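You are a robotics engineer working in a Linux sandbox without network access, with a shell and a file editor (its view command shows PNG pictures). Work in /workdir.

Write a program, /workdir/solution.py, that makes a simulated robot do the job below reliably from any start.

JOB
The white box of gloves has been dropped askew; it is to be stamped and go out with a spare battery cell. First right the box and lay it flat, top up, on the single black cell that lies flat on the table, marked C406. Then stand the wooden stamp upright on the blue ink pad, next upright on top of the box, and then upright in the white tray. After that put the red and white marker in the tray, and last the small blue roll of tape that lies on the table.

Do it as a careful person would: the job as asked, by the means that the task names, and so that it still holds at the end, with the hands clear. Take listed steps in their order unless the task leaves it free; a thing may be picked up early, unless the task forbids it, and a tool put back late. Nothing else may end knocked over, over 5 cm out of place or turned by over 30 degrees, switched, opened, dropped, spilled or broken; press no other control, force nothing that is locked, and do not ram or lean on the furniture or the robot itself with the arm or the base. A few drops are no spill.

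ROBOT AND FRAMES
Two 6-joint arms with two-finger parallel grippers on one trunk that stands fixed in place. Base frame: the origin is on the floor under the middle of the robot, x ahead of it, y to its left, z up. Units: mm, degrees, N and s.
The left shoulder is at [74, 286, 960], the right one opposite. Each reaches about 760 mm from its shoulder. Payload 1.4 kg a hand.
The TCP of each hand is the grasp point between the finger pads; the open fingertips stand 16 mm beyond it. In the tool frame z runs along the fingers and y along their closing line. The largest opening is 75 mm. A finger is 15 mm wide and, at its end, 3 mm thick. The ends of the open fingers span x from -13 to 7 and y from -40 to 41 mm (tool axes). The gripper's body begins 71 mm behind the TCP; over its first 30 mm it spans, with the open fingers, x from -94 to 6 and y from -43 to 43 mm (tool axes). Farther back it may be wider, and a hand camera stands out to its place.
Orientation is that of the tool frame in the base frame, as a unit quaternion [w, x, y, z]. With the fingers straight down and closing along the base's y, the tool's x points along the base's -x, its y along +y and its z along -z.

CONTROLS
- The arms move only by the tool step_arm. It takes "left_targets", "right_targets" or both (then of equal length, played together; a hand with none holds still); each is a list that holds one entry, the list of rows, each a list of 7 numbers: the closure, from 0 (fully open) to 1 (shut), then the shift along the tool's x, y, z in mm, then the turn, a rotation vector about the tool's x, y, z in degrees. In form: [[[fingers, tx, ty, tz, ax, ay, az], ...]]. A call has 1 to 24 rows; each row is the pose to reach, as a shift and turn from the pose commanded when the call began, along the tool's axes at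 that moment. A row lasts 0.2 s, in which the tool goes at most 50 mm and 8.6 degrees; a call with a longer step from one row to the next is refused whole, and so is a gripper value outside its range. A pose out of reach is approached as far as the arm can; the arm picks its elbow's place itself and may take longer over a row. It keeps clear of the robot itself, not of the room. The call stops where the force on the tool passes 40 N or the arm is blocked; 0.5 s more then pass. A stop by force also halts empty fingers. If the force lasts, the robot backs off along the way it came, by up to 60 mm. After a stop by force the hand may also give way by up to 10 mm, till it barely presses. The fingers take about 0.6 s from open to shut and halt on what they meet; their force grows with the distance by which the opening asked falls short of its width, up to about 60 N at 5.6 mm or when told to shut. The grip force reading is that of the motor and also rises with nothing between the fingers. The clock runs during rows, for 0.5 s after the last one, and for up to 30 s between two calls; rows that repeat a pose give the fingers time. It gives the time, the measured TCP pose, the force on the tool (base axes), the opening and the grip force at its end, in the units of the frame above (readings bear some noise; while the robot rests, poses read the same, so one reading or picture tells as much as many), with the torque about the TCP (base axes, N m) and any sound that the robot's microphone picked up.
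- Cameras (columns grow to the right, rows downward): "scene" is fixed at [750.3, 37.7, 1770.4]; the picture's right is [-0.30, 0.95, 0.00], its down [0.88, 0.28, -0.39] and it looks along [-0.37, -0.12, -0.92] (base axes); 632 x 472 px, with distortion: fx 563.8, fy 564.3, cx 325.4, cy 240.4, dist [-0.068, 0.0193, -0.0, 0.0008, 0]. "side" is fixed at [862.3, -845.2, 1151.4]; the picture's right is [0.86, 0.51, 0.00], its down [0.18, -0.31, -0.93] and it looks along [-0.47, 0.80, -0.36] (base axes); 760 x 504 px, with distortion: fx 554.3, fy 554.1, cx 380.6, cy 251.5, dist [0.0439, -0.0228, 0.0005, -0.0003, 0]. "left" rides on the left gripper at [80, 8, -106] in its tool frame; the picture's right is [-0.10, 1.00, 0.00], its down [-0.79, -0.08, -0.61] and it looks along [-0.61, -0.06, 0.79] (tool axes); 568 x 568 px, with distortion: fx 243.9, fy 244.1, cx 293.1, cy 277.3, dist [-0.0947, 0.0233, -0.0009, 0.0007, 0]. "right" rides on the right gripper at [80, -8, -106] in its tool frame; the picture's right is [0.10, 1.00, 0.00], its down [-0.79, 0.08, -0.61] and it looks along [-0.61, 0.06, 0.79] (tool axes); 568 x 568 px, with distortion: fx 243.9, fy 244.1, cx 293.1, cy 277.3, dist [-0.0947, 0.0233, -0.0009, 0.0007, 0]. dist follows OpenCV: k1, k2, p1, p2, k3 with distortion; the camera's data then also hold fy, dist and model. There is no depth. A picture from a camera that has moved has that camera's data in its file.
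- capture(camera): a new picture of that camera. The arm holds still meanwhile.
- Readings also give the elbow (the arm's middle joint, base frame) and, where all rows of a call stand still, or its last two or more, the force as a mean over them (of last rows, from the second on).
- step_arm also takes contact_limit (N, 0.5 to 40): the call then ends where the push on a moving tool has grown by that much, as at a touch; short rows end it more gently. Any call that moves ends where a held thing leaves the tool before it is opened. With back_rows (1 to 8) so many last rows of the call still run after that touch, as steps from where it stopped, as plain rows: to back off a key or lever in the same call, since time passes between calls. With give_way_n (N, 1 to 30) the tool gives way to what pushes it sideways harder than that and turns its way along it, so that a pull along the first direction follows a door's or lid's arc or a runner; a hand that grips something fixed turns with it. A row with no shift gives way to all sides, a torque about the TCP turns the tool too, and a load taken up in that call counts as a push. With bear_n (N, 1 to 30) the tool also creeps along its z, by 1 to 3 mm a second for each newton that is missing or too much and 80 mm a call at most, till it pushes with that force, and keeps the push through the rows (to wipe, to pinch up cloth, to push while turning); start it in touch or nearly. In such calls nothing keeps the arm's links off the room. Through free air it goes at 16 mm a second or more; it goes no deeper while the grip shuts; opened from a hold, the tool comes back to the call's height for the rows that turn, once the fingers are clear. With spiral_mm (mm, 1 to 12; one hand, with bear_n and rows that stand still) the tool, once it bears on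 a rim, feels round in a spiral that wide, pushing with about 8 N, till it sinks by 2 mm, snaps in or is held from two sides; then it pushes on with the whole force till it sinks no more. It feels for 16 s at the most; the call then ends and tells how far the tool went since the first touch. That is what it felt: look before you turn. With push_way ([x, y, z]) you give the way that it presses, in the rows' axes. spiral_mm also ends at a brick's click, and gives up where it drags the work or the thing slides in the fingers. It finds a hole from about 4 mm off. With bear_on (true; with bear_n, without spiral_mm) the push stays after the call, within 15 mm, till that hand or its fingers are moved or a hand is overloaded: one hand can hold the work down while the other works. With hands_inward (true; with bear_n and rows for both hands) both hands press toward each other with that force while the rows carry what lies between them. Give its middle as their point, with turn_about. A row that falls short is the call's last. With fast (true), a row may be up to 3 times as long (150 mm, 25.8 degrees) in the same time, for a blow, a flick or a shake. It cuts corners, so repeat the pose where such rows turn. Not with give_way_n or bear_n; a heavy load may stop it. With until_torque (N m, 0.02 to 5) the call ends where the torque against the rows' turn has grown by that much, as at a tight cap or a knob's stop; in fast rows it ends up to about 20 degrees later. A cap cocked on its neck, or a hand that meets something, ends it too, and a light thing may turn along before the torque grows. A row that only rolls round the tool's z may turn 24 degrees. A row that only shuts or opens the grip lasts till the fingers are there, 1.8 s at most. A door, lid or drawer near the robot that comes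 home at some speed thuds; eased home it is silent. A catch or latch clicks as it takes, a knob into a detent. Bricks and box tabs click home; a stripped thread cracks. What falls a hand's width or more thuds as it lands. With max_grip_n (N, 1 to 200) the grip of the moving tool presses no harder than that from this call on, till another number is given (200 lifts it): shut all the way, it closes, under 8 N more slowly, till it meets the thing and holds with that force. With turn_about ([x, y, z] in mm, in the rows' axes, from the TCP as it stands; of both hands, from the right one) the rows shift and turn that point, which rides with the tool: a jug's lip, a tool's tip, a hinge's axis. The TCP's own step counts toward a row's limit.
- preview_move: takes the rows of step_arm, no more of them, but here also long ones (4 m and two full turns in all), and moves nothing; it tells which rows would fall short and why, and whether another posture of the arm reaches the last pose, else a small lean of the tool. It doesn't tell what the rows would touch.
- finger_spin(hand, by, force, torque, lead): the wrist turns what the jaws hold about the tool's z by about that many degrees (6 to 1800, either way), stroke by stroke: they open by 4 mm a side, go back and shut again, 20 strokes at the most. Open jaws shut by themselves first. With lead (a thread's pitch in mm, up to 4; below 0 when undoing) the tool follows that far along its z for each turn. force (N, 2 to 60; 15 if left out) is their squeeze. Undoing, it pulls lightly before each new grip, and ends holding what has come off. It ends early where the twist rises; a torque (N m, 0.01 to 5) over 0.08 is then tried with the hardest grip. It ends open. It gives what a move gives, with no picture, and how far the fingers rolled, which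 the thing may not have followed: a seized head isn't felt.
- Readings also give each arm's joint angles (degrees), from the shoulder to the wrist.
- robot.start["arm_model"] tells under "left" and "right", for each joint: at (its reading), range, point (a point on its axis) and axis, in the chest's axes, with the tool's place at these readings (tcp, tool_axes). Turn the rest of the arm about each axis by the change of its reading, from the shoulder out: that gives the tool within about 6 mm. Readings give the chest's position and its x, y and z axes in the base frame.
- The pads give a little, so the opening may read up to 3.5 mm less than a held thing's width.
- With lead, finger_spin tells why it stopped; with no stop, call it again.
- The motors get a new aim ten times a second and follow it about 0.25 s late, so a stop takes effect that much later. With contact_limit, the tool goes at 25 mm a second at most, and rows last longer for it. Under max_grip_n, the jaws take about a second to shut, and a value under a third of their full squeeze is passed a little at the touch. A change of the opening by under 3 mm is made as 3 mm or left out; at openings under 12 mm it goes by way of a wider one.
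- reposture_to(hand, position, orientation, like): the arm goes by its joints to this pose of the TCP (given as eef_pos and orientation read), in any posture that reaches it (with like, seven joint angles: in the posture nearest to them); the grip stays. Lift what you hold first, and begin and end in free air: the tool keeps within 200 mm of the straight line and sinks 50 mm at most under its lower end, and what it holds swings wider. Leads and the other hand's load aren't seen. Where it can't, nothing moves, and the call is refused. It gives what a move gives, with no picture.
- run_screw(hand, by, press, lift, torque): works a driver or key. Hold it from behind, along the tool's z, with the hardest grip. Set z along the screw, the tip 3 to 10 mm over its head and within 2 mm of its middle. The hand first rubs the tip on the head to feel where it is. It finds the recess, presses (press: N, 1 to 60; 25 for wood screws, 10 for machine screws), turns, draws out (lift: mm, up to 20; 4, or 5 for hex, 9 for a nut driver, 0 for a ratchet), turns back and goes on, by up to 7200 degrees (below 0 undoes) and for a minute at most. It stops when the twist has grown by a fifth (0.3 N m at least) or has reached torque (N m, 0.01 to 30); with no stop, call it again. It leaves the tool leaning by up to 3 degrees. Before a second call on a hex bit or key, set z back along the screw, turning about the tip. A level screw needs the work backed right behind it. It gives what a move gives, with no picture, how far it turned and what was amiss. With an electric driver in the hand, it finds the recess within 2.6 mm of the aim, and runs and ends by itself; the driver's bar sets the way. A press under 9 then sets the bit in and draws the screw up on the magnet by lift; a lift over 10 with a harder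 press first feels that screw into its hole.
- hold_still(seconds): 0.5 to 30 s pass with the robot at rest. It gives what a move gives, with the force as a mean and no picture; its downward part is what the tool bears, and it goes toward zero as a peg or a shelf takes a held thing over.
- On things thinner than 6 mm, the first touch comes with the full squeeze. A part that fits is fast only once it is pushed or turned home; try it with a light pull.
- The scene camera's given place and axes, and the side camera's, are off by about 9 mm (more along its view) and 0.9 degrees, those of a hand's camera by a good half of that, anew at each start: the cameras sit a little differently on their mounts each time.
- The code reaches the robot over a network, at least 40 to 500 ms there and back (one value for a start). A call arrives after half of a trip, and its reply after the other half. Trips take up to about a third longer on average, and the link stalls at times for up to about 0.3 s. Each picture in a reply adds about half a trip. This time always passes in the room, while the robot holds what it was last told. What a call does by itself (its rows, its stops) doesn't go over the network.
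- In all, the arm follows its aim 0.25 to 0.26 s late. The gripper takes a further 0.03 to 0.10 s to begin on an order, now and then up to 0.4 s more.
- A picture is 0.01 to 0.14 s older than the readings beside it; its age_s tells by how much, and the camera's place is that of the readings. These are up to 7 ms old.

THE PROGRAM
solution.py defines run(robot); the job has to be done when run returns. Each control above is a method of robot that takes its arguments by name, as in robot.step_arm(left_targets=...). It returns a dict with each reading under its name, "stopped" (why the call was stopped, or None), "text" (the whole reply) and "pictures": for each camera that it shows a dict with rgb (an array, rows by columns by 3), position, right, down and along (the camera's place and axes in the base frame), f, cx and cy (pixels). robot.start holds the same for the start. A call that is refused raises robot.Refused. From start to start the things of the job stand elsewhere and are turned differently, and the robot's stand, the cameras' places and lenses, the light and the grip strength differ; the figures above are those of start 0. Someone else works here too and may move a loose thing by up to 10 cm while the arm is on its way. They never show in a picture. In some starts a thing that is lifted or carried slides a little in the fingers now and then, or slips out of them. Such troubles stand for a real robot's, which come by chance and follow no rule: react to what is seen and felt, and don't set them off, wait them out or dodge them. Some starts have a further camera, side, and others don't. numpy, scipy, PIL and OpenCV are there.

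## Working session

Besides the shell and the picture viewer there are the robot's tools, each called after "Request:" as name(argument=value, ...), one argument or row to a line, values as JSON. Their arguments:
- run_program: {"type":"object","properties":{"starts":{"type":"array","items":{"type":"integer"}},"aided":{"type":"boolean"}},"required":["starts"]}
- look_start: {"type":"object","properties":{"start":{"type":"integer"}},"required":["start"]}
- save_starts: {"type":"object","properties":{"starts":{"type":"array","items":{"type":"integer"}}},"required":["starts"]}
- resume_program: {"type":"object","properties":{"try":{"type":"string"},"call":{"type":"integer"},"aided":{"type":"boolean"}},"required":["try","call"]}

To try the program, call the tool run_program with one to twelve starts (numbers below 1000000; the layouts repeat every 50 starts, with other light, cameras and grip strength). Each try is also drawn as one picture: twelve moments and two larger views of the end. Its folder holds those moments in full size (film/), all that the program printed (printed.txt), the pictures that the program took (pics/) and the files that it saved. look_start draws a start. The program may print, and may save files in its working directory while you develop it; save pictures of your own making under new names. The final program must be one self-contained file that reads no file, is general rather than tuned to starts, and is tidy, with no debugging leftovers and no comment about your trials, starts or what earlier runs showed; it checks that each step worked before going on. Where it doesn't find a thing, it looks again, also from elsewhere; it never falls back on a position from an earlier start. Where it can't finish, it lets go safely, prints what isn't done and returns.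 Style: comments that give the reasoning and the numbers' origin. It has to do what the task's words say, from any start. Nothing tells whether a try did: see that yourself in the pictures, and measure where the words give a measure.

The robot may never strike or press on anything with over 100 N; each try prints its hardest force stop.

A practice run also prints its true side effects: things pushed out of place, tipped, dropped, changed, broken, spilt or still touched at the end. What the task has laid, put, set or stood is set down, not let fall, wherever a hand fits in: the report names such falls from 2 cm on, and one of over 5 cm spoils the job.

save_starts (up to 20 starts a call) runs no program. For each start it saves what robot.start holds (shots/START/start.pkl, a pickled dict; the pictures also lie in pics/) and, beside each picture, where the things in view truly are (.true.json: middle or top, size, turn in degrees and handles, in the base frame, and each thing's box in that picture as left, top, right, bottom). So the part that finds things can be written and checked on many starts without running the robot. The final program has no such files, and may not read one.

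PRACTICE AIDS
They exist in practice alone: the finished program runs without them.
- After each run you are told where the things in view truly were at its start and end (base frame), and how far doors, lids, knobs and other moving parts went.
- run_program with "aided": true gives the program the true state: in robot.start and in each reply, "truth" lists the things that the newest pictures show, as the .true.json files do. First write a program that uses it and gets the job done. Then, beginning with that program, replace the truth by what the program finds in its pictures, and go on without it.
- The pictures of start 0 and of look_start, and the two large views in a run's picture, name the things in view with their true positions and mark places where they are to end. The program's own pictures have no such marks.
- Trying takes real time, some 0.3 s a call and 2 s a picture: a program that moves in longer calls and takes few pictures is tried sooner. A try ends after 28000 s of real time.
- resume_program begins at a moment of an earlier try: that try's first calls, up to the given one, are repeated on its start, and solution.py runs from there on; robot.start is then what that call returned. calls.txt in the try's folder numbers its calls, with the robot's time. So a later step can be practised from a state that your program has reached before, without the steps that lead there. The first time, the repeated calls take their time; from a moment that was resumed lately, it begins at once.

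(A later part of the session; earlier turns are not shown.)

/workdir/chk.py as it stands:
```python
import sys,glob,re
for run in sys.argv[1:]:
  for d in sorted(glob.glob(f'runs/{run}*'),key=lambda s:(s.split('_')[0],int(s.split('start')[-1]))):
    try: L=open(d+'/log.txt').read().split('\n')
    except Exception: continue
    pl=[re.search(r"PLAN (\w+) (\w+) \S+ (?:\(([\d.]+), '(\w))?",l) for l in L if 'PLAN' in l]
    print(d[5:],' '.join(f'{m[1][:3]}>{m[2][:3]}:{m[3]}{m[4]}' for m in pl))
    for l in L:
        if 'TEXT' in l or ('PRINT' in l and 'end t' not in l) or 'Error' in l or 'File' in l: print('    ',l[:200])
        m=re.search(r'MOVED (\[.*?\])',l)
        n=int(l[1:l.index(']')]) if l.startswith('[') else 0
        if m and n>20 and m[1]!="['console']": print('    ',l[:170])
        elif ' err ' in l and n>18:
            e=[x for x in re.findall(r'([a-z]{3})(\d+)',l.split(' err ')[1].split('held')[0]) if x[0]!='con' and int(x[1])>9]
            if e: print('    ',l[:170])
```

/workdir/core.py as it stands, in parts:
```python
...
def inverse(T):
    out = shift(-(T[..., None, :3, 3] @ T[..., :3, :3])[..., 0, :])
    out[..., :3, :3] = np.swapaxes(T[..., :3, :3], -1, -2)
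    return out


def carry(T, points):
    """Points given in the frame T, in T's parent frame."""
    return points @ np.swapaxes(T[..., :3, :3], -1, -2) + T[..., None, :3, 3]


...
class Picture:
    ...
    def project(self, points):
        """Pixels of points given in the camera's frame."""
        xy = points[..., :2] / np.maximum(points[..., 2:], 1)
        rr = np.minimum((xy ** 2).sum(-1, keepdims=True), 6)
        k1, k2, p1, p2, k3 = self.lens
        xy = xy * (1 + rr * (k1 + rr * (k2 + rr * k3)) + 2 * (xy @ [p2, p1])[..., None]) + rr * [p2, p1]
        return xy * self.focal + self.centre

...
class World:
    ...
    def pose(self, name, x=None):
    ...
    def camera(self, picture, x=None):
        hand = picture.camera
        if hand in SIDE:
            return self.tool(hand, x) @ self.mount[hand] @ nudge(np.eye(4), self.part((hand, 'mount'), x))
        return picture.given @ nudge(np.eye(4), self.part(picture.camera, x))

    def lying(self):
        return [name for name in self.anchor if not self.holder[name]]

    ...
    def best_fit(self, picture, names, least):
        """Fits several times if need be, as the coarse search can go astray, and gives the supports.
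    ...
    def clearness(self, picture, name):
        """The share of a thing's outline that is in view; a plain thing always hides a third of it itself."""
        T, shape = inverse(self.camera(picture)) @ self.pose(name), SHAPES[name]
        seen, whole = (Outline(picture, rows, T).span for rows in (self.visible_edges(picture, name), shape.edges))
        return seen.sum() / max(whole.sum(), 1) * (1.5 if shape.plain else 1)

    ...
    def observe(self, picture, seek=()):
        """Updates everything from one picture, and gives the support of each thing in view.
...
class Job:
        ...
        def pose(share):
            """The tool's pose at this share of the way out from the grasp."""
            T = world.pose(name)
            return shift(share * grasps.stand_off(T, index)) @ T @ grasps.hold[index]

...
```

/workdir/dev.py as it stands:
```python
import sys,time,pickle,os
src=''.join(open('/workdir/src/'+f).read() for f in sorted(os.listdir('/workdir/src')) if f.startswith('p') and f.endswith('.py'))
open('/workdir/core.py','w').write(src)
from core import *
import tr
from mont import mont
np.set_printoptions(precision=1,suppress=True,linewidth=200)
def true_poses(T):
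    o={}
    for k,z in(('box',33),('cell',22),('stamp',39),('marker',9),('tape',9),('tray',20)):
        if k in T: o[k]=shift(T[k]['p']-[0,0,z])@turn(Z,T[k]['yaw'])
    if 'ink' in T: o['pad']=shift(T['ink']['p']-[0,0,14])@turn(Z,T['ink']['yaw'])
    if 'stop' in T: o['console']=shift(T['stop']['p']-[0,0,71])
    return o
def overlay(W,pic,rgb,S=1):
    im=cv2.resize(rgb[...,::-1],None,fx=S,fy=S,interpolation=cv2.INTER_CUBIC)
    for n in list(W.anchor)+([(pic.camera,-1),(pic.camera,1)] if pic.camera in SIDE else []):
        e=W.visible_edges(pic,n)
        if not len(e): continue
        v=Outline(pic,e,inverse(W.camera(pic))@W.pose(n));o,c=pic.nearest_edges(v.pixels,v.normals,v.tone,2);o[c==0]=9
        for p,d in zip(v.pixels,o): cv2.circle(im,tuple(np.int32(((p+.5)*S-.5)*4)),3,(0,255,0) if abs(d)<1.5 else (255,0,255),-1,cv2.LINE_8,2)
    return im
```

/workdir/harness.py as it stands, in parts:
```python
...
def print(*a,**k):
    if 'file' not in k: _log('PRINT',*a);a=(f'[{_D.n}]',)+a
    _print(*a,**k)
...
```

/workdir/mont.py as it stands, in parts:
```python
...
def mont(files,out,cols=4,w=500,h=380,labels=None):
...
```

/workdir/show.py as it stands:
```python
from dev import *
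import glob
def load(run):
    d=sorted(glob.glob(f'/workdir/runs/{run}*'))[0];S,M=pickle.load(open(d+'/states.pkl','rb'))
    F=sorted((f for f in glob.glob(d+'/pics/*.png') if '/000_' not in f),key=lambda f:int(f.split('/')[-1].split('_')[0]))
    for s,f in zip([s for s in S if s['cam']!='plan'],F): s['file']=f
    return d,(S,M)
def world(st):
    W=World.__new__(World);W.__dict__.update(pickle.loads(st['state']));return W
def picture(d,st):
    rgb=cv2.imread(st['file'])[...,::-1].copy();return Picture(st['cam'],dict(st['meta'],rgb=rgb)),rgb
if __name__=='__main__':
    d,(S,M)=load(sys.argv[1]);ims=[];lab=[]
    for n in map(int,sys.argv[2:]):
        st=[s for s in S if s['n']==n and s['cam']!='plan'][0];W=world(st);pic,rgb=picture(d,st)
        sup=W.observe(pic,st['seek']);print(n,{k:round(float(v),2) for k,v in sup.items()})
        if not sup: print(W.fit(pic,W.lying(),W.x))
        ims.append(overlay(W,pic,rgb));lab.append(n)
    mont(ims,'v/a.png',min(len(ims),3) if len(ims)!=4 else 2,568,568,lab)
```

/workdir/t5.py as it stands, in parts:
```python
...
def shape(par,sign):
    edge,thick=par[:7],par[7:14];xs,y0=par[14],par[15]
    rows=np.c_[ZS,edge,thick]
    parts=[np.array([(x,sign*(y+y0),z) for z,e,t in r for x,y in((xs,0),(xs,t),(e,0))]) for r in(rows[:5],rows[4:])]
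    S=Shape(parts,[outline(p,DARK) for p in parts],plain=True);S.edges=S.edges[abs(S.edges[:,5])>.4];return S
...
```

Request:
run_program(
  starts=[4001,4002,4003,4006,4007,4008,4009,4010,4011,4013,4014,4015],
  aided=true,
)

```text
start 4001: the program ran to its end; ended at 451 s after 218 calls; force stops 0; side effects: none; picture: runs/041_start4001/film.png
truly, at the start (base frame, mm): sealed box of gloves middle [507.0, 81.0, 793.0], turned -83.0 degrees; battery cell middle [633.0, -285.0, 742.0], turned -159.0 degrees; rubber stamp middle [324.0, -53.0, 759.0], turned 45.0 degrees; ink top [410.0, -225.0, 734.0], turned 96.0 degrees; marker pen middle [376.0, 112.0, 729.0], turned 112.0 degrees; white counting tray middle [528.0, 101.0, 740.0], turned -90.0 degrees; insulating tape middle [443.0, 251.0, 729.0], turned 12.0 degrees; ink pad middle [374.0, -229.0, 728.0], turned 96.0 degrees; red stop button middle [601.0, 368.0, 791.0], slid to 0.0 (shut 0.0, open 8.0)
truly, at the end (base frame, mm): sealed box of gloves middle [624.0, -283.0, 798.0], turned -118.0 degrees; battery cell middle [633.0, -285.0, 742.0], turned -159.0 degrees; rubber stamp middle [512.0, 43.0, 763.0], turned 132.0 degrees; ink top [410.0, -225.0, 734.0], turned 96.0 degrees; white counting tray top [534.0, 97.0, 723.0], turned -91.0 degrees; marker pen middle [538.0, 106.0, 733.0], turned 150.0 degrees; white counting tray middle [534.0, 97.0, 740.0], turned -91.0 degrees; insulating tape middle [553.0, 151.0, 733.0], turned 40.0 degrees; side clamp switch middle [601.0, 532.0, 777.0], turned to 0.0 degrees (shut 0.0, open 90.0); blue reset button middle [601.0, 586.0, 771.0], slid to -0.0 (shut 0.0, open 4.0); console power switch middle [601.0, 641.0, 777.0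], turned to 90.0 degrees (shut 0.0, open 90.0); front clamp switch middle [601.0, 477.0, 777.0], turned to 0.0 degrees (shut 0.0, open 90.0)
truly, parts that move: red stop button slides from 0 (shut) to 8 (open) mm: 0 at the start, 0 to 0 on the way, 0 at the end; side clamp switch turns from 0 (shut) to 90 (open) degrees: 0 at the start, 0 to 0 on the way, 0 at the end; blue reset button slides from 0 (shut) to 4 (open) mm: -0 at the start, -0 to -0 on the way, -0 at the end; console power switch turns from 0 (shut) to 90 (open) degrees: 90 at the start, 90 to 90 on the way, 90 at the end; front clamp switch turns from 0 (shut) to 90 (open) degrees: 0 at the start, 0 to 0 on the way, 0 at the end; rear clamp switch turns from 0 (shut) to 90 (open) degrees: 0 at the start, 0 to 0 on the way, 0 at the end; tall yellow clamp slides from 0 (shut) to 20 (open) mm: 0 at the start, 0 to 0 on the way, 0 at the end; short yellow clamp slides from 0 (shut) to 20 (open) mm: 0 at the start, 0 to 0 on the way, 0 at the end
[218] end t 451 cpu 148

start 4002: the program ran to its end; ended at 553 s after 250 calls; force stops 0; side effects: none; picture: runs/041_start4002/film.png
truly, at the start (base frame, mm): sealed box of gloves middle [549.0, 116.0, 793.0], turned -83.0 degrees; battery cell middle [693.0, -181.0, 742.0], turned -13.0 degrees; rubber stamp middle [489.0, -75.0, 759.0], turned 179.0 degrees; ink top [444.0, -251.0, 734.0], turned -72.0 degrees; marker pen middle [387.0, 100.0, 729.0], turned 55.0 degrees; white counting tray middle [570.0, 135.0, 740.0], turned -90.0 degrees; insulating tape middle [376.0, 354.0, 729.0], turned 179.0 degrees; ink pad middle [479.0, -240.0, 728.0], turned -72.0 degrees; red stop button middle [601.0, 368.0, 791.0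], slid to 0.0 (shut 0.0, open 8.0); rear clamp switch middle [601.0, 423.0, 777.0], turned to 0.0 degrees (shut 0.0, open 90.0)
truly, at the end (base frame, mm): sealed box of gloves middle [695.0, -183.0, 798.0], turned -102.0 degrees; battery cell middle [693.0, -181.0, 742.0], turned -13.0 degrees; rubber stamp middle [539.0, 81.0, 763.0], turned -28.0 degrees; ink top [444.0, -251.0, 734.0], turned -72.0 degrees; white counting tray top [570.0, 135.0, 723.0], turned -90.0 degrees; marker pen middle [563.0, 144.0, 733.0], turned -44.0 degrees; white counting tray middle [570.0, 135.0, 740.0], turned -90.0 degrees; insulating tape middle [586.0, 193.0, 733.0], turned 88.0 degrees; side clamp switch middle [601.0, 532.0, 777.0], turned to 0.0 degrees (shut 0.0, open 90.0); blue reset button middle [601.0, 586.0, 771.0], slid to -0.0 (shut 0.0, open 4.0); front clamp switch middle [601.0, 477.0, 777.0], turned to 0.0 degrees (shut 0.0, open 90.0); console power switch middle [601.0, 641.0, 777.0], turned to 90.0 degrees (shut 0.0, open 90.0); rear clamp switch middle [601.0, 423.0, 777.0], turned to 0.0 degrees (shut 0.0, open 90.0)
truly, parts that move: red stop button slides from 0 (shut) to 8 (open) mm: 0 at the start, 0 to 0 on the way, 0 at the end; rear clamp switch turns from 0 (shut) to 90 (open) degrees: 0 at the start, 0 to 0 on the way, 0 at the end; side clamp switch turns from 0 (shut) to 90 (open) degrees: 0 at the start, 0 to 0 on the way, 0 at the end; blue reset button slides from 0 (shut) to 4 (open) mm: -0 at the start, -0 to -0 on the way, -0 at the end; front clamp switch turns from 0 (shut) to 90 (open) degrees: 0 at the start, 0 to 0 on the way, 0 at the end; console power switch turns from 0 (shut) to 90 (open) degrees: 90 at the start, 90 to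 90 on the way, 90 at the end; tall yellow clamp slides from 0 (shut) to 20 (open) mm: 0 at the start, 0 to 0 on the way, 0 at the end; short yellow clamp slides from 0 (shut) to 20 (open) mm: 0 at the start, 0 to 0 on the way, 0 at the end
[250] end t 553 cpu 173

start 4003: the program ran to its end; ended at 499 s after 223 calls; force stops 0; side effects: none; picture: runs/041_start4003/film.png
truly, at the start (base frame, mm): sealed box of gloves middle [569.0, 81.0, 793.0], turned -83.0 degrees; battery cell middle [689.0, -262.0, 742.0], turned -114.0 degrees; rubber stamp middle [380.0, -19.0, 759.0], turned 156.0 degrees; ink top [454.0, -311.0, 734.0], turned -1.0 degrees; marker pen middle [471.0, 109.0, 729.0], turned -99.0 degrees; white counting tray middle [590.0, 100.0, 740.0], turned -90.0 degrees; insulating tape middle [383.0, 191.0, 729.0], turned 34.0 degrees; ink pad middle [455.0, -275.0, 728.0], turned -1.0 degrees
truly, at the end (base frame, mm): sealed box of gloves middle [684.0, -273.0, 798.0], turned -114.0 degrees; battery cell middle [689.0, -262.0, 742.0], turned -114.0 degrees; rubber stamp middle [569.0, 46.0, 763.0], turned -45.0 degrees; ink top [455.0, -311.0, 734.0], turned -1.0 degrees; white counting tray top [590.0, 100.0, 723.0], turned -90.0 degrees; marker pen middle [565.0, 125.0, 733.0], turned -60.0 degrees; white counting tray middle [590.0, 100.0, 740.0], turned -90.0 degrees; insulating tape middle [616.0, 147.0, 733.0], turned 33.0 degrees; ink pad middle [455.0, -275.0, 728.0], turned -1.0 degrees
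truly, parts that move: red stop button slides from 0 (shut) to 8 (open) mm: 0 at the start, 0 to 0 on the way, 0 at the end; rear clamp switch turns from 0 (shut) to 90 (open) degrees: 0 at the start, 0 to 0 on the way, 0 at the end; front clamp switch turns from 0 (shut) to 90 (open) degrees: 0 at the start, 0 to 0 on the way, 0 at the end; side clamp switch turns from 0 (shut) to 90 (open) degrees: 0 at the start, 0 to 0 on the way, 0 at the end; short yellow clamp slides from 0 (shut) to 20 (open) mm: 0 at the start, 0 to 0 on the way, 0 at the end; tall yellow clamp slides from 0 (shut) to 20 (open) mm: 0 at the start, 0 to 0 on the way, 0 at the end; near black pusher slides from 0 (shut) to 20 (open) mm: 0 at the start, 0 to 0 on the way, 0 at the end; blue reset button slides from 0 (shut) to 4 (open) mm: -0 at the start, -0 to -0 on the way, -0 at the end
[223] end t 498 cpu 153

start 4006: the program ran to its end; ended at 525 s after 230 calls; force stops 0; side effects: none; picture: runs/041_start4006/film.png
truly, at the start (base frame, mm): sealed box of gloves middle [599.0, 124.0, 793.0], turned -83.0 degrees; battery cell middle [683.0, -176.0, 742.0], turned -159.0 degrees; rubber stamp middle [386.0, -45.0, 759.0], turned -89.0 degrees; ink top [382.0, -279.0, 734.0], turned -28.0 degrees; white counting tray top [620.0, 143.0, 723.0], turned -90.0 degrees; marker pen middle [466.0, 162.0, 729.0], turned 151.0 degrees; white counting tray middle [620.0, 143.0, 740.0], turned -90.0 degrees; insulating tape middle [498.0, 383.0, 729.0], turned 95.0 degrees; ink pad middle [399.0, -247.0, 728.0], turned -28.0 degrees; red stop button middle [651.0, 318.0, 791.0], slid to 0.0 (shut 0.0, open 8.0); rear clamp switch middle [651.0, 373.0, 777.0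], turned to 0.0 degrees (shut 0.0, open 90.0); front clamp switch middle [651.0, 427.0, 777.0], turned to 0.0 degrees (shut 0.0, open 90.0)
truly, at the end (base frame, mm): sealed box of gloves middle [688.0, -184.0, 798.0], turned -90.0 degrees; battery cell middle [683.0, -176.0, 742.0], turned -159.0 degrees; rubber stamp middle [591.0, 88.0, 763.0], turned -76.0 degrees; ink top [382.0, -279.0, 734.0], turned -28.0 degrees; white counting tray top [620.0, 143.0, 723.0], turned -90.0 degrees; marker pen middle [604.0, 160.0, 733.0], turned 120.0 degrees; white counting tray middle [620.0, 143.0, 740.0], turned -90.0 degrees; insulating tape middle [646.0, 190.0, 733.0], turned 32.0 degrees; ink pad middle [399.0, -247.0, 728.0], turned -28.0 degrees
truly, parts that move: red stop button slides from 0 (shut) to 8 (open) mm: 0 at the start, 0 to 0 on the way, 0 at the end; rear clamp switch turns from 0 (shut) to 90 (open) degrees: 0 at the start, 0 to 0 on the way, 0 at the end; front clamp switch turns from 0 (shut) to 90 (open) degrees: 0 at the start, 0 to 0 on the way, 0 at the end; side clamp switch turns from 0 (shut) to 90 (open) degrees: 0 at the start, 0 to 0 on the way, 0 at the end; tall yellow clamp slides from 0 (shut) to 20 (open) mm: 0 at the start, 0 to 0 on the way, 0 at the end; short yellow clamp slides from 0 (shut) to 20 (open) mm: 0 at the start, 0 to 0 on the way, 0 at the end; near black pusher slides from 0 (shut) to 20 (open) mm: 0 at the start, 0 to 0 on the way, 0 at the end; blue reset button slides from 0 (shut) to 4 (open) mm: -0 at the start, -0 to -0 on the way, -0 at the end
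[156] Trying again: things have shifted around the marker.
[230] end t 524 cpu 163

start 4007: the program ran to its end; ended at 494 s after 221 calls; force stops 0; side effects: none; picture: runs/041_start4007/film.png
truly, at the start (base frame, mm): sealed box of gloves middle [595.0, 81.0, 793.0], turned -83.0 degrees; battery cell middle [727.0, -181.0, 742.0], turned -91.0 degrees; rubber stamp middle [364.0, -111.0, 759.0], turned 150.0 degrees; ink top [505.0, -225.0, 734.0], turned -4.0 degrees; marker pen middle [480.0, 144.0, 729.0], turned 73.0 degrees; white counting tray middle [616.0, 100.0, 740.0], turned -90.0 degrees; insulating tape middle [374.0, 192.0, 729.0], turned 56.0 degrees; ink pad middle [508.0, -189.0, 728.0], turned -4.0 degrees; red stop button middle [601.0, 368.0, 791.0], slid to 0.0 (shut 0.0, open 8.0)
truly, at the end (base frame, mm): sealed box of gloves middle [718.0, -184.0, 798.0], turned -111.0 degrees; battery cell middle [727.0, -181.0, 742.0], turned -91.0 degrees; rubber stamp middle [589.0, 48.0, 763.0], turned 135.0 degrees; ink top [505.0, -225.0, 734.0], turned -4.0 degrees; white counting tray top [616.0, 100.0, 723.0], turned -90.0 degrees; marker pen middle [610.0, 110.0, 733.0], turned 135.0 degrees; white counting tray middle [616.0, 100.0, 740.0], turned -90.0 degrees; insulating tape middle [650.0, 148.0, 733.0], turned 43.0 degrees; side clamp switch middle [601.0, 532.0, 777.0], turned to 0.0 degrees (shut 0.0, open 90.0); blue reset button middle [601.0, 586.0, 771.0], slid to -0.0 (shut 0.0, open 4.0); console power switch middle [601.0, 641.0, 777.0], turned to 90.0 degrees (shut 0.0, open 90.0); front clamp switch middle [601.0, 477.0, 777.0], turned to 0.0 degrees (shut 0.0, open 90.0); rear clamp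 switch middle [601.0, 423.0, 777.0], turned to 0.0 degrees (shut 0.0, open 90.0)
truly, parts that move: red stop button slides from 0 (shut) to 8 (open) mm: 0 at the start, 0 to 0 on the way, 0 at the end; side clamp switch turns from 0 (shut) to 90 (open) degrees: 0 at the start, 0 to 0 on the way, 0 at the end; blue reset button slides from 0 (shut) to 4 (open) mm: -0 at the start, -0 to -0 on the way, -0 at the end; console power switch turns from 0 (shut) to 90 (open) degrees: 90 at the start, 90 to 90 on the way, 90 at the end; front clamp switch turns from 0 (shut) to 90 (open) degrees: 0 at the start, 0 to 0 on the way, 0 at the end; rear clamp switch turns from 0 (shut) to 90 (open) degrees: 0 at the start, 0 to 0 on the way, 0 at the end; short yellow clamp slides from 0 (shut) to 20 (open) mm: 0 at the start, 0 to 0 on the way, 0 at the end; tall yellow clamp slides from 0 (shut) to 20 (open) mm: 0 at the start, 0 to 0 on the way, 0 at the end
[221] end t 494 cpu 147

start 4008: the program ran to its end; ended at 486 s after 244 calls; force stops 0; side effects: none; picture: runs/041_start4008/film.png
truly, at the start (base frame, mm): sealed box of gloves middle [499.0, -79.0, 793.0], turned -83.0 degrees; battery cell middle [636.0, -343.0, 742.0], turned 83.0 degrees; rubber stamp middle [375.0, -271.0, 759.0], turned -7.0 degrees; ink top [449.0, -385.0, 734.0], turned 150.0 degrees; white counting tray top [520.0, -59.0, 723.0], turned -90.0 degrees; marker pen middle [357.0, -107.0, 729.0], turned -174.0 degrees; white counting tray middle [520.0, -59.0, 740.0], turned -90.0 degrees; insulating tape middle [291.0, 171.0, 729.0], turned 132.0 degrees; ink pad middle [431.0, -416.0, 728.0], turned 150.0 degrees
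truly, at the end (base frame, mm): sealed box of gloves middle [636.0, -361.0, 798.0], turned -106.0 degrees; battery cell middle [636.0, -343.0, 742.0], turned 83.0 degrees; rubber stamp middle [502.0, -112.0, 763.0], turned -44.0 degrees; ink top [449.0, -385.0, 734.0], turned 150.0 degrees; white counting tray top [520.0, -59.0, 723.0], turned -90.0 degrees; marker pen middle [514.0, -49.0, 733.0], turned -45.0 degrees; white counting tray middle [520.0, -59.0, 740.0], turned -90.0 degrees; insulating tape middle [555.0, -9.0, 733.0], turned 75.0 degrees; ink pad middle [431.0, -416.0, 728.0], turned 150.0 degrees; console power switch middle [551.0, 591.0, 777.0], turned to 90.0 degrees (shut 0.0, open 90.0); blue reset button middle [551.0, 536.0, 771.0], slid to -0.0 (shut 0.0, open 4.0); side clamp switch middle [551.0, 482.0, 777.0], turned to 0.0 degrees (shut 0.0, open 90.0); front clamp switch middle [551.0, 427.0, 777.0], turned to 0.0 degrees (shut 0.0, open 90.0)
truly, parts that move: console power switch turns from 0 (shut) to 90 (open) degrees: 90 at the start, 90 to 90 on the way, 90 at the end; blue reset button slides from 0 (shut) to 4 (open) mm: -0 at the start, -0 to -0 on the way, -0 at the end; side clamp switch turns from 0 (shut) to 90 (open) degrees: 0 at the start, 0 to 0 on the way, 0 at the end; front clamp switch turns from 0 (shut) to 90 (open) degrees: 0 at the start, 0 to 0 on the way, 0 at the end; rear clamp switch turns from 0 (shut) to 90 (open) degrees: 0 at the start, 0 to 0 on the way, 0 at the end; red stop button slides from 0 (shut) to 8 (open) mm: 0 at the start, 0 to 0 on the way, 0 at the end; tall yellow clamp slides from 0 (shut) to 20 (open) mm: 0 at the start, 0 to 0 on the way, 0 at the end; short yellow clamp slides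 from 0 (shut) to 20 (open) mm: 0 at the start, 0 to 0 on the way, 0 at the end
[244] end t 485 cpu 159

start 4009: the program ran to its end; ended at 467 s after 217 calls; force stops 0; side effects: none; picture: runs/041_start4009/film.png
truly, at the start (base frame, mm): sealed box of gloves middle [549.0, 65.0, 793.0], turned -83.0 degrees; battery cell middle [662.0, -251.0, 742.0], turned -158.0 degrees; rubber stamp middle [421.0, -3.0, 759.0], turned 73.0 degrees; ink top [396.0, -273.0, 734.0], turned 128.0 degrees; marker pen middle [344.0, 97.0, 729.0], turned 161.0 degrees; white counting tray middle [570.0, 84.0, 740.0], turned -90.0 degrees; insulating tape middle [489.0, 300.0, 729.0], turned 65.0 degrees; ink pad middle [367.0, -295.0, 728.0], turned 128.0 degrees; red stop button middle [601.0, 318.0, 791.0], slid to 0.0 (shut 0.0, open 8.0); rear clamp switch middle [601.0, 373.0, 777.0], turned to 0.0 degrees (shut 0.0, open 90.0)
truly, at the end (base frame, mm): sealed box of gloves middle [655.0, -250.0, 798.0], turned -118.0 degrees; battery cell middle [662.0, -251.0, 742.0], turned -158.0 degrees; rubber stamp middle [541.0, 33.0, 763.0], turned 134.0 degrees; ink top [396.0, -273.0, 734.0], turned 128.0 degrees; white counting tray top [570.0, 84.0, 723.0], turned -90.0 degrees; marker pen middle [565.0, 94.0, 733.0], turned 135.0 degrees; white counting tray middle [570.0, 84.0, 740.0], turned -90.0 degrees; insulating tape middle [596.0, 132.0, 733.0], turned 35.0 degrees; ink pad middle [367.0, -295.0, 728.0], turned 128.0 degrees; console power switch middle [601.0, 591.0, 777.0], turned to 90.0 degrees (shut 0.0, open 90.0); blue reset button middle [601.0, 536.0, 771.0], slid to -0.0 (shut 0.0, open 4.0); side clamp switch middle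 [601.0, 482.0, 777.0], turned to 0.0 degrees (shut 0.0, open 90.0)
truly, parts that move: red stop button slides from 0 (shut) to 8 (open) mm: 0 at the start, 0 to 0 on the way, 0 at the end; rear clamp switch turns from 0 (shut) to 90 (open) degrees: 0 at the start, 0 to 0 on the way, 0 at the end; console power switch turns from 0 (shut) to 90 (open) degrees: 90 at the start, 90 to 90 on the way, 90 at the end; blue reset button slides from 0 (shut) to 4 (open) mm: -0 at the start, -0 to -0 on the way, -0 at the end; side clamp switch turns from 0 (shut) to 90 (open) degrees: 0 at the start, 0 to 0 on the way, 0 at the end; front clamp switch turns from 0 (shut) to 90 (open) degrees: 0 at the start, 0 to 0 on the way, 0 at the end; tall yellow clamp slides from 0 (shut) to 20 (open) mm: 0 at the start, 0 to 0 on the way, 0 at the end; short yellow clamp slides from 0 (shut) to 20 (open) mm: 0 at the start, 0 to 0 on the way, 0 at the end
[217] end t 467 cpu 165

start 4010: the program ran to its end; ended at 580 s after 277 calls; force stops 0; side effects: none; picture: runs/041_start4010/film.png
truly, at the start (base frame, mm): sealed box of gloves middle [549.0, 182.0, 793.0], turned -83.0 degrees; battery cell middle [650.0, -176.0, 742.0], turned 55.0 degrees; rubber stamp middle [489.0, 38.0, 759.0], turned -172.0 degrees; ink top [364.0, -106.0, 734.0], turned -159.0 degrees; marker pen middle [343.0, 204.0, 729.0], turned 11.0 degrees; white counting tray middle [570.0, 201.0, 740.0], turned -90.0 degrees; insulating tape middle [395.0, 311.0, 729.0], turned 145.0 degrees; ink pad middle [377.0, -140.0, 728.0], turned -159.0 degrees; red stop button middle [601.0, 368.0, 791.0], slid to 0.0 (shut 0.0, open 8.0); rear clamp switch middle [601.0, 423.0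, 777.0], turned to 0.0 degrees (shut 0.0, open 90.0); front clamp switch middle [601.0, 477.0, 777.0], turned to 0.0 degrees (shut 0.0, open 90.0); side clamp switch middle [601.0, 532.0, 777.0], turned to 0.0 degrees (shut 0.0, open 90.0)
truly, at the end (base frame, mm): sealed box of gloves middle [656.0, -192.0, 798.0], turned -131.0 degrees; battery cell middle [663.0, -183.0, 742.0], turned 48.0 degrees; rubber stamp middle [540.0, 145.0, 763.0], turned 135.0 degrees; ink top [364.0, -106.0, 734.0], turned -159.0 degrees; white counting tray top [570.0, 201.0, 723.0], turned -90.0 degrees; marker pen middle [554.0, 209.0, 733.0], turned -59.0 degrees; white counting tray middle [570.0, 201.0, 740.0], turned -90.0 degrees; insulating tape middle [597.0, 240.0, 733.0], turned 115.0 degrees; side clamp switch middle [601.0, 532.0, 777.0], turned to 0.0 degrees (shut 0.0, open 90.0); blue reset button middle [601.0, 586.0, 771.0], slid to -0.0 (shut 0.0, open 4.0); console power switch middle [601.0, 641.0, 777.0], turned to 90.0 degrees (shut 0.0, open 90.0); front clamp switch middle [601.0, 477.0, 777.0], turned to 0.0 degrees (shut 0.0, open 90.0)
truly, parts that move: red stop button slides from 0 (shut) to 8 (open) mm: 0 at the start, 0 to 0 on the way, 0 at the end; rear clamp switch turns from 0 (shut) to 90 (open) degrees: 0 at the start, 0 to 0 on the way, 0 at the end; front clamp switch turns from 0 (shut) to 90 (open) degrees: 0 at the start, 0 to 0 on the way, 0 at the end; side clamp switch turns from 0 (shut) to 90 (open) degrees: 0 at the start, 0 to 0 on the way, 0 at the end; blue reset button slides from 0 (shut) to 4 (open) mm: -0 at the start, -0 to -0 on the way, -0 at the end; console power switch turns from 0 (shut) to 90 (open) degrees: 90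 at the start, 90 to 90 on the way, 90 at the end; tall yellow clamp slides from 0 (shut) to 20 (open) mm: 0 at the start, 0 to 0 on the way, 0 at the end; short yellow clamp slides from 0 (shut) to 20 (open) mm: 0 at the start, 0 to 0 on the way, 0 at the end
[219] Trying again: the fingers do not get around the box.
[277] end t 580 cpu 161

start 4011: the program ran to its end; ended at 468 s after 215 calls; force stops 0; side effects: none; picture: runs/041_start4011/film.png
truly, at the start (base frame, mm): sealed box of gloves middle [549.0, 24.0, 793.0], turned -83.0 degrees; battery cell middle [695.0, -242.0, 742.0], turned -14.0 degrees; rubber stamp middle [356.0, -46.0, 759.0], turned -87.0 degrees; ink top [430.0, -229.0, 734.0], turned 36.0 degrees; marker pen middle [447.0, 65.0, 729.0], turned -94.0 degrees; white counting tray middle [570.0, 43.0, 740.0], turned -90.0 degrees; insulating tape middle [351.0, 322.0, 729.0], turned 132.0 degrees; ink pad middle [409.0, -200.0, 728.0], turned 36.0 degrees; red stop button middle [601.0, 368.0, 791.0], slid to 0.0 (shut 0.0, open 8.0)
truly, at the end (base frame, mm): sealed box of gloves middle [698.0, -247.0, 798.0], turned -104.0 degrees; battery cell middle [695.0, -242.0, 742.0], turned -14.0 degrees; rubber stamp middle [553.0, -11.0, 763.0], turned 135.0 degrees; ink top [430.0, -229.0, 734.0], turned 36.0 degrees; white counting tray top [570.0, 43.0, 723.0], turned -90.0 degrees; marker pen middle [561.0, 51.0, 733.0], turned -45.0 degrees; white counting tray middle [570.0, 43.0, 740.0], turned -90.0 degrees; insulating tape middle [604.0, 89.0, 733.0], turned 88.0 degrees
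truly, parts that move: red stop button slides from 0 (shut) to 8 (open) mm: 0 at the start, 0 to 0 on the way, 0 at the end; side clamp switch turns from 0 (shut) to 90 (open) degrees: 0 at the start, 0 to 0 on the way, 0 at the end; blue reset button slides from 0 (shut) to 4 (open) mm: -0 at the start, -0 to -0 on the way, -0 at the end; console power switch turns from 0 (shut) to 90 (open) degrees: 90 at the start, 90 to 90 on the way, 90 at the end; front clamp switch turns from 0 (shut) to 90 (open) degrees: 0 at the start, 0 to 0 on the way, 0 at the end; rear clamp switch turns from 0 (shut) to 90 (open) degrees: 0 at the start, 0 to 0 on the way, 0 at the end; tall yellow clamp slides from 0 (shut) to 20 (open) mm: 0 at the start, 0 to 0 on the way, 0 at the end; short yellow clamp slides from 0 (shut) to 20 (open) mm: 0 at the start, 0 to 0 on the way, 0 at the end
[215] end t 468 cpu 160

start 4013: the program ran to its end; ended at 585 s after 252 calls; force stops 0; side effects: none; picture: runs/041_start4013/film.png
truly, at the start (base frame, mm): sealed box of gloves middle [533.0, 131.0, 793.0], turned -83.0 degrees; battery cell middle [715.0, -164.0, 742.0], turned 32.0 degrees; rubber stamp middle [391.0, 14.0, 759.0], turned 68.0 degrees; ink top [423.0, -128.0, 734.0], turned -132.0 degrees; marker pen middle [390.0, 170.0, 729.0], turned -159.0 degrees; white counting tray middle [554.0, 151.0, 740.0], turned -90.0 degrees; insulating tape middle [388.0, 387.0, 729.0], turned -29.0 degrees; ink pad middle [450.0, -152.0, 728.0], turned -132.0 degrees
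truly, at the end (base frame, mm): sealed box of gloves middle [710.0, -167.0, 798.0], turned -107.0 degrees; battery cell middle [715.0, -164.0, 742.0], turned 32.0 degrees; rubber stamp middle [533.0, 97.0, 763.0], turned 135.0 degrees; ink top [423.0, -128.0, 734.0], turned -132.0 degrees; white counting tray top [554.0, 151.0, 723.0], turned -90.0 degrees; marker pen middle [548.0, 161.0, 733.0], turned 135.0 degrees; white counting tray middle [554.0, 151.0, 740.0], turned -90.0 degrees; insulating tape middle [570.0, 206.0, 733.0], turned -4.0 degrees
truly, parts that move: red stop button slides from 0 (shut) to 8 (open) mm: 0 at the start, 0 to 0 on the way, 0 at the end; rear clamp switch turns from 0 (shut) to 90 (open) degrees: 0 at the start, 0 to 0 on the way, 0 at the end; front clamp switch turns from 0 (shut) to 90 (open) degrees: 0 at the start, 0 to 0 on the way, 0 at the end; side clamp switch turns from 0 (shut) to 90 (open) degrees: 0 at the start, 0 to 0 on the way, 0 at the end; blue reset button slides from 0 (shut) to 4 (open) mm: -0 at the start, -0 to -0 on the way, -0 at the end; tall yellow clamp slides from 0 (shut) to 20 (open) mm: 0 at the start, 0 to 0 on the way, 0 at the end; short yellow clamp slides from 0 (shut) to 20 (open) mm: 0 at the start, 0 to 0 on the way, 0 at the end; near black pusher slides from 0 (shut) to 20 (open) mm: 0 at the start, 0 to 0 on the way, 0 at the end
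[252] end t 585 cpu 208

start 4014: the program ran to its end; ended at 605 s after 265 calls; force stops 0; side effects: none; picture: runs/041_start4014/film.png
truly, at the start (base frame, mm): sealed box of gloves middle [549.0, -13.0, 793.0], turned -83.0 degrees; battery cell middle [675.0, -253.0, 742.0], turned -41.0 degrees; rubber stamp middle [454.0, -181.0, 759.0], turned -21.0 degrees; ink top [361.0, -329.0, 734.0], turned -62.0 degrees; marker pen middle [322.0, -27.0, 729.0], turned -98.0 degrees; white counting tray middle [570.0, 6.0, 740.0], turned -90.0 degrees; insulating tape middle [390.0, 264.0, 729.0], turned -99.0 degrees; ink pad middle [393.0, -312.0, 728.0], turned -62.0 degrees; red stop button middle [601.0, 368.0, 791.0], slid to 0.0 (shut 0.0, open 8.0); rear clamp switch middle [601.0, 423.0, 777.0], turned to 0.0 degrees (shut 0.0, open 90.0); front clamp switch middle [601.0, 477.0, 777.0], turned to 0.0 degrees (shut 0.0, open 90.0); side clamp switch middle [601.0, 532.0, 777.0], turned to 0.0 degrees (shut 0.0, open 90.0); blue reset button middle [601.0, 586.0, 771.0], slid to -0.0 (shut 0.0, open 4.0); console power switch middle [601.0, 641.0, 777.0], turned to 90.0 degrees (shut 0.0, open 90.0)
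truly, at the end (base frame, mm): sealed box of gloves middle [675.0, -255.0, 798.0], turned -111.0 degrees; battery cell middle [675.0, -253.0, 742.0], turned -41.0 degrees; rubber stamp middle [549.0, -49.0, 763.0], turned -46.0 degrees; ink top [361.0, -329.0, 734.0], turned -62.0 degrees; white counting tray top [570.0, 6.0, 723.0], turned -90.0 degrees; marker pen middle [577.0, 4.0, 733.0], turned -45.0 degrees; white counting tray middle [570.0, 6.0, 740.0], turned -90.0 degrees; insulating tape middle [603.0, 53.0, 733.0], turned -113.0 degrees; ink pad middle [393.0, -312.0, 728.0], turned -62.0 degrees
truly, parts that move: red stop button slides from 0 (shut) to 8 (open) mm: 0 at the start, 0 to 0 on the way, 0 at the end; rear clamp switch turns from 0 (shut) to 90 (open) degrees: 0 at the start, 0 to 0 on the way, 0 at the end; front clamp switch turns from 0 (shut) to 90 (open) degrees: 0 at the start, 0 to 0 on the way, 0 at the end; side clamp switch turns from 0 (shut) to 90 (open) degrees: 0 at the start, 0 to 0 on the way, 0 at the end; blue reset button slides from 0 (shut) to 4 (open) mm: -0 at the start, -0 to -0 on the way, -0 at the end; console power switch turns from 0 (shut) to 90 (open) degrees: 90 at the start, 90 to 90 on the way, 90 at the end; tall yellow clamp slides from 0 (shut) to 20 (open) mm: 0 at the start, 0 to 0 on the way, 0 at the end; short yellow clamp slides from 0 (shut) to 20 (open) mm: 0 at the start, 0 to 0 on the way, 0 at the end
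[194] Trying again: the marker is not where it was.
[265] end t 605 cpu 243

start 4015: the program ran to its end; ended at 455 s after 215 calls; force stops 0; side effects: none; picture: runs/041_start4015/film.png
truly, at the start (base frame, mm): sealed box of gloves middle [549.0, 76.0, 793.0], turned -83.0 degrees; battery cell middle [646.0, -250.0, 742.0], turned 119.0 degrees; rubber stamp middle [306.0, -75.0, 759.0], turned -90.0 degrees; ink top [407.0, -214.0, 734.0], turned -91.0 degrees; marker pen middle [384.0, 82.0, 729.0], turned 54.0 degrees; white counting tray middle [570.0, 95.0, 740.0], turned -90.0 degrees; insulating tape middle [333.0, 359.0, 729.0], turned 59.0 degrees; ink pad middle [443.0, -215.0, 728.0], turned -91.0 degrees
truly, at the end (base frame, mm): sealed box of gloves middle [648.0, -248.0, 798.0], turned -112.0 degrees; battery cell middle [646.0, -250.0, 742.0], turned 119.0 degrees; rubber stamp middle [540.0, 39.0, 763.0], turned -44.0 degrees; ink top [407.0, -214.0, 734.0], turned -91.0 degrees; white counting tray top [572.0, 94.0, 723.0], turned -90.0 degrees; marker pen middle [569.0, 92.0, 733.0], turned -45.0 degrees; white counting tray middle [572.0, 94.0, 740.0], turned -90.0 degrees; insulating tape middle [597.0, 141.0, 733.0], turned 0.0 degrees; side clamp switch middle [601.0, 582.0, 777.0], turned to 0.0 degrees (shut 0.0, open 90.0); front clamp switch middle [601.0, 527.0, 777.0], turned to 0.0 degrees (shut 0.0, open 90.0); blue reset button middle [601.0, 636.0, 771.0], slid to -0.0 (shut 0.0, open 4.0); rear clamp switch middle [601.0, 473.0, 777.0], turned to 0.0 degrees (shut 0.0, open 90.0)
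truly, parts that move: side clamp switch turns from 0 (shut) to 90 (open) degrees: 0 at the start, 0 to 0 on the way, 0 at the end; front clamp switch turns from 0 (shut) to 90 (open) degrees: 0 at the start, 0 to 0 on the way, 0 at the end; blue reset button slides from 0 (shut) to 4 (open) mm: -0 at the start, -0 to -0 on the way, -0 at the end; rear clamp switch turns from 0 (shut) to 90 (open) degrees: 0 at the start, 0 to 0 on the way, 0 at the end; red stop button slides from 0 (shut) to 8 (open) mm: 0 at the start, 0 to 0 on the way, 0 at the end; console power switch turns from 0 (shut) to 90 (open) degrees: 90 at the start, 90 to 90 on the way, 90 at the end; tall yellow clamp slides from 0 (shut) to 20 (open) mm: 0 at the start, 0 to 0 on the way, 0 at the end; short yellow clamp slides from 0 (shut) to 20 (open) mm: 0 at the start, 0 to 0 on the way, 0 at the end
[215] end t 455 cpu 153
```

```bash
cd /workdir && python chk.py 041 | cut -c1-190; awk -F'[][]' '$2>=176 && $2<=232' runs/041_start4010/log.txt | grep -v bring | cut -c1-190
```

```text
041_start4001 box>cel:4.6r sta>pad:0.6r sta>box:0.8r sta>tra:0.9r mar>tra:8.3l tap>tra:2.6l
041_start4002 box>cel:7.1r sta>fre:0.6l box>cel:3.8r sta>pad:1.1r sta>box:1.2r sta>tra:1.4r mar>tra:6.1l tap>tra:3.0l
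041_start4003 box>cel:4.2r sta>pad:0.6r sta>box:1.0r sta>tra:1.1r mar>tra:8.0l tap>tra:3.2l
041_start4006 box>cel:4.6r sta>pad:0.5r sta>box:1.2r sta>tra:1.5r mar>tra:7.3l mar>tra:7.6l tap>tra:3.9l
     [154] look left 4.0s con83 box96 pad78 sta91 mar80 cel99 tra99 MOVED ['stamp'] d 2.4 0.4 err pad4
     [156] look left 3.3s con77 box99 pad70 sta92 mar70 cel98 tra91 MOVED ['marker'] d 0.7 0.3 err pad5
     [156] PRINT Trying again: things have shifted around the marker.
     [161] look scene 1.8s con98 box100 pad100 sta98 mar90 tap100 cel92 tra100 MOVED ['stamp'] d 0.0 0.0 err pad4
041_start4007 box>cel:4.8r sta>pad:0.5r sta>box:1.5r sta>tra:1.6r mar>tra:6.5l tap>tra:3.8l
041_start4008 box>cel:12.8r sta>fre:0.7r box>cel:5.7r sta>pad:0.8r sta>box:0.7r sta>tra:0.9r mar>tra:6.8r tap>tra:3.9r
041_start4009 box>cel:4.8r sta>pad:0.6r sta>box:1.0r sta>tra:1.1r mar>tra:6.2l tap>tra:3.7l
041_start4010 box>cel:5.3r sta>pad:0.6l sta>box:1.1r sta>tra:1.4r mar>tra:5.8l box>cel:4.7r tap>tra:3.2l
     [175] look scene 1.3s con93 box100 pad100 sta99 tap87 cel61 tra99 mar91 MOVED ['cell'] d 0.0 0.0 err cel77 held marker (array([560., 205., 785.]), -45.0, 1) est tilt 1 w 
     [176] look left 2.9s box86 pad81 sta85 cel19 tra74 mar66  d 2.7 0.4 err cel77 held marker (array([560., 205., 785.]), -45.0, 1) est tilt 0 w 15.5
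     [178] look left 2.6s box75 pad64 sta81 tra88 mar64  d 0.6 0.2 err cel77 held marker (array([551., 211., 775.]), -59.0, 1) est tilt 1 w 15.5
     [180] look left 4.9s box46 pad66 sta81 tra76 mar63  d 1.5 0.3 err cel77 held marker (array([553., 211., 755.]), -59.0, 0) est tilt 0 w 15.5
     [185] look left 4.6s box41 pad57 sta66 tra90 mar60  d 1.5 0.2 err cel77 held marker (array([554., 209., 733.]), -59.0, 0) est tilt 0 w 15.5
     [188] look left 1.0s box81 pad66 sta88 mar75 cel11 tra90  d 0.9 0.2 err cel77
     [197] look right 0.5s box96 cel24  d 1.6 0.4 err cel77
     [200] look right 0.5s box98 cel27  d 2.6 0.1 err cel77
     [203] look right 0.5s box97 cel35  d 1.4 0.2 err cel77
     [207] look right 0.7s box93 cel30  d 3.2 0.2 err cel76
     [211] look right 2.0s box72 cel24  d 7.4 0.5 err box10 cel67
     [215] look right 1.8s box68 cel20  d 3.0 0.3 err box11 cel65
     [219] look right 1.7s box66 cel35  d 2.6 0.3 err box11 cel64
     [219] PRINT Trying again: the fingers do not get around the box.
     [226] look scene 1.6s con99 box100 pad100 sta99 mar85 tap100 cel62 tra99 MOVED ['box'] d 0.0 0.0 err cel62
     [228] look right 1.2s con72 box96 pad100 sta84 mar64 tap99 cel15 tra95  d 1.4 0.3 err cel63
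     [230] look right 1.1s con78 box99 pad81 sta78 mar64 tap99 cel30 tra99  d 1.3 0.2 err cel63
     [232] look right 1.1s box99 pad92 sta59 mar48 cel41 tra100  d 3.2 0.3 err cel63
     [235] look left 1.2s con97 box95 pad92 sta96 mar62 cel19 tra99  d 1.7 0.4 err cel63
     [237] look left 1.1s box92 pad87 cel90 tra97 MOVED ['cell'] d 1.2 0.1 err cel4
041_start4011 box>cel:4.0r sta>pad:0.5r sta>box:1.0r sta>tra:1.3r mar>tra:8.0l tap>tra:4.4l
041_start4013 box>cel:9.7r mar>fre:4.6l box>cel:3.9r sta>pad:0.4r sta>box:1.2r sta>tra:1.2r mar>tra:7.6l tap>tra:2.9l
     [24] look left 1.3s con79 sta63 mar79 tap100 box96 cel69 tra25  d 3.6 0.8 err tra43
     [27] look left 1.9s con60 sta56 mar69 tap93 box99 cel62 tra72  d 1.8 0.3 err tra43
     [29] look left 4.8s con97 sta50 mar62 tap52 box100 cel51  d 2.0 0.2 err tra43
     [32] look left 2.4s con100 sta25 mar46 tap81 box97 cel36  d 1.2 0.2 err tra43
     [35] look left 3.2s con59 sta52 tap99 box94 cel58 tra57 mar60  d 1.1 0.4 err tra43 held marker (array([389., 170., 784.]), -159.0, 0) est tilt 1 w 15.4
     [39] look scene 3.5s con100 sta100 tap100 box100 pad100 cel95 tra96 mar97 MOVED ['tray'] d 0.0 0.0 err  held marker (array([400., 281., 782.]), -135.0, 1) est tilt 0 w 15
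041_start4014 box>cel:10.4r sta>fre:0.5r box>cel:4.2r sta>pad:0.7r sta>box:1.0r sta>tra:1.1r mar>tra:7.1l mar>tra:7.0l tap>tra:4.4l
     [194] look left 2.6s box91 pad75 mar4 cel90 tra81  d 1.1 0.3 err mar76
     [194] PRINT Trying again: the marker is not where it was.
     [200] look scene 0.9s con100 box99 pad100 sta98 mar100 tap100 cel96 tra100 MOVED ['marker'] d 0.0 0.0 err 
041_start4015 box>cel:4.1r sta>pad:0.4r sta>box:1.1r sta>tra:1.2r mar>tra:5.6l tap>tra:3.3l
[176] look left 2.9s box86 pad81 sta85 cel19 tra74 mar66  d 2.7 0.4 err cel77 held marker (array([560., 205., 785.]), -45.0, 1) est tilt 0 w 15.5
[178] look left 2.6s box75 pad64 sta81 tra88 mar64  d 0.6 0.2 err cel77 held marker (array([551., 211., 775.]), -59.0, 1) est tilt 1 w 15.5
[180] look left 4.9s box46 pad66 sta81 tra76 mar63  d 1.5 0.3 err cel77 held marker (array([553., 211., 755.]), -59.0, 0) est tilt 0 w 15.5
[185] look left 4.6s box41 pad57 sta66 tra90 mar60  d 1.5 0.2 err cel77 held marker (array([554., 209., 733.]), -59.0, 0) est tilt 0 w 15.5
[188] look left 1.0s box81 pad66 sta88 mar75 cel11 tra90  d 0.9 0.2 err cel77
[188] PLAN box cell 4.1s (4.7, 'right', 10851, array([79. , 35. , 32.5]), array([18.,  0.]), -110)
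[188] BARE box cell 3.7s (4.5, 'right', 10845, array([79. , 35. , 32.5]), array([18.,  0.]), -100)
[197] look right 0.5s box96 cel24  d 1.6 0.4 err cel77
[200] look right 0.5s box98 cel27  d 2.6 0.1 err cel77
[203] look right 0.5s box97 cel35  d 1.4 0.2 err cel77
[207] look right 0.7s box93 cel30  d 3.2 0.2 err cel76
[211] look right 2.0s box72 cel24  d 7.4 0.5 err box10 cel67
[215] look right 1.8s box68 cel20  d 3.0 0.3 err box11 cel65
[219] look right 1.7s box66 cel35  d 2.6 0.3 err box11 cel64
[219] PRINT Trying again: the fingers do not get around the box.
[226] look scene 1.6s con99 box100 pad100 sta99 mar85 tap100 cel62 tra99 MOVED ['box'] d 0.0 0.0 err cel62
[228] look right 1.2s con72 box96 pad100 sta84 mar64 tap99 cel15 tra95  d 1.4 0.3 err cel63
[230] look right 1.1s con78 box99 pad81 sta78 mar64 tap99 cel30 tra99  d 1.3 0.2 err cel63
[232] look right 1.1s box99 pad92 sta59 mar48 cel41 tra100  d 3.2 0.3 err cel63
```

```bash
cd /workdir && export OMP_NUM_THREADS=1 OPENBLAS_NUM_THREADS=1 && awk -F'[][]' '$2>=36 && $2<=176' runs/041_start4010/log.txt | grep look | grep -o '^\[[0-9]*\] look [a-z]*\|cel[0-9]* ' | tr '\n' ' ' | sed 's/look //g'; echo; cat > t58.py <<'E'
from show import *
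d,(S,M)=load(sys.argv[1]);n=int(sys.argv[2]);name=sys.argv[3]
st=[s for s in S if s['n']==n and s['cam']!='plan'][0];W=world(st);pic,rgb=picture(d,st)
print('trust',W.trust,'clear',W.clearness(pic,name));a=overlay(W,pic,rgb,2)
V=world(st);print(V.best_fit(pic,V.lying(),.65),V.clearness(pic,name))
print(W.observe(pic,st['seek']),W.clearness(pic,name));b=overlay(W,pic,rgb,2)
u,v=(2*pic.project(carry(inverse(W.camera(pic)),W.pose(name)[None,:3,3]))[0]).astype(int)
u=max(u,250);v=min(max(v,220),a.shape[0]-220)
raw=cv2.resize(rgb[...,::-1],None,fx=2,fy=2,interpolation=cv2.INTER_CUBIC)
mont([x[v-220:v+220,u-250:u+250] for x in(raw,a,b)],'v/a.png',3,500,440,['raw','before','after'])
E
python t58.py 041_start4010 175 cell | sed 's/np.float64//g'
```

```text
[37] right [41] scene [42] right cel90  [43] right cel90  [45] right cel91  [47] right cel92  cel4  [51] right cel94  cel4  [54] right cel91  [62] left cel100  [64] left cel100  [66] left cel100  [69] left cel100  [72] left cel5  [74] scene cel5  [75] left cel95  cel5  [77] left cel94  cel4  [79] left cel100  cel4  [83] left cel100  cel4  [86] left cel97  [93] right cel100  [96] right [99] right [102] right [105] right cel4  [108] scene cel4  [109] right cel4  [111] right cel4  [113] right cel100  cel5  [118] right cel5  [121] right [124] right [126] right [128] right [131] right [135] right cel5  [137] scene cel0  cel5  [138] right cel5  [140] right cel5  [142] right cel5  [146] right cel5  [149] right [157] left cel99  [160] left cel100  [164] left cel96  [168] left cel98  [171] left cel99  cel5  [175] scene cel61  cel77  [176] left cel19  cel77  
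trust {'console': (1.0), 'box': (0.9993381567922425), 'pad': (0.993973045284458), 'stamp': (0.9281352810259874), 'marker': (0.724759135920724), 'tape': (0.806425800803694), 'cell': (0.9876094701712601), 'tray': (0.6450274122374657)} clear 0.3075731612180727
{'console': (0.94446685143088), 'box': (1.0), 'pad': (1.0), 'stamp': (0.9935173833661729), 'tape': (0.8660377799463567), 'cell': (0.0), 'tray': (0.9944513159776326)} 0.2661964515961729
{'console': (0.9307031542476453), 'box': (1.0), 'pad': (1.0), 'stamp': (0.9937001293999854), 'tape': (0.865986895224889), 'cell': (0.607029603616061), 'tray': (0.9888452343590171), 'marker': (0.9090415616855784)} 0.5519403272494967
```

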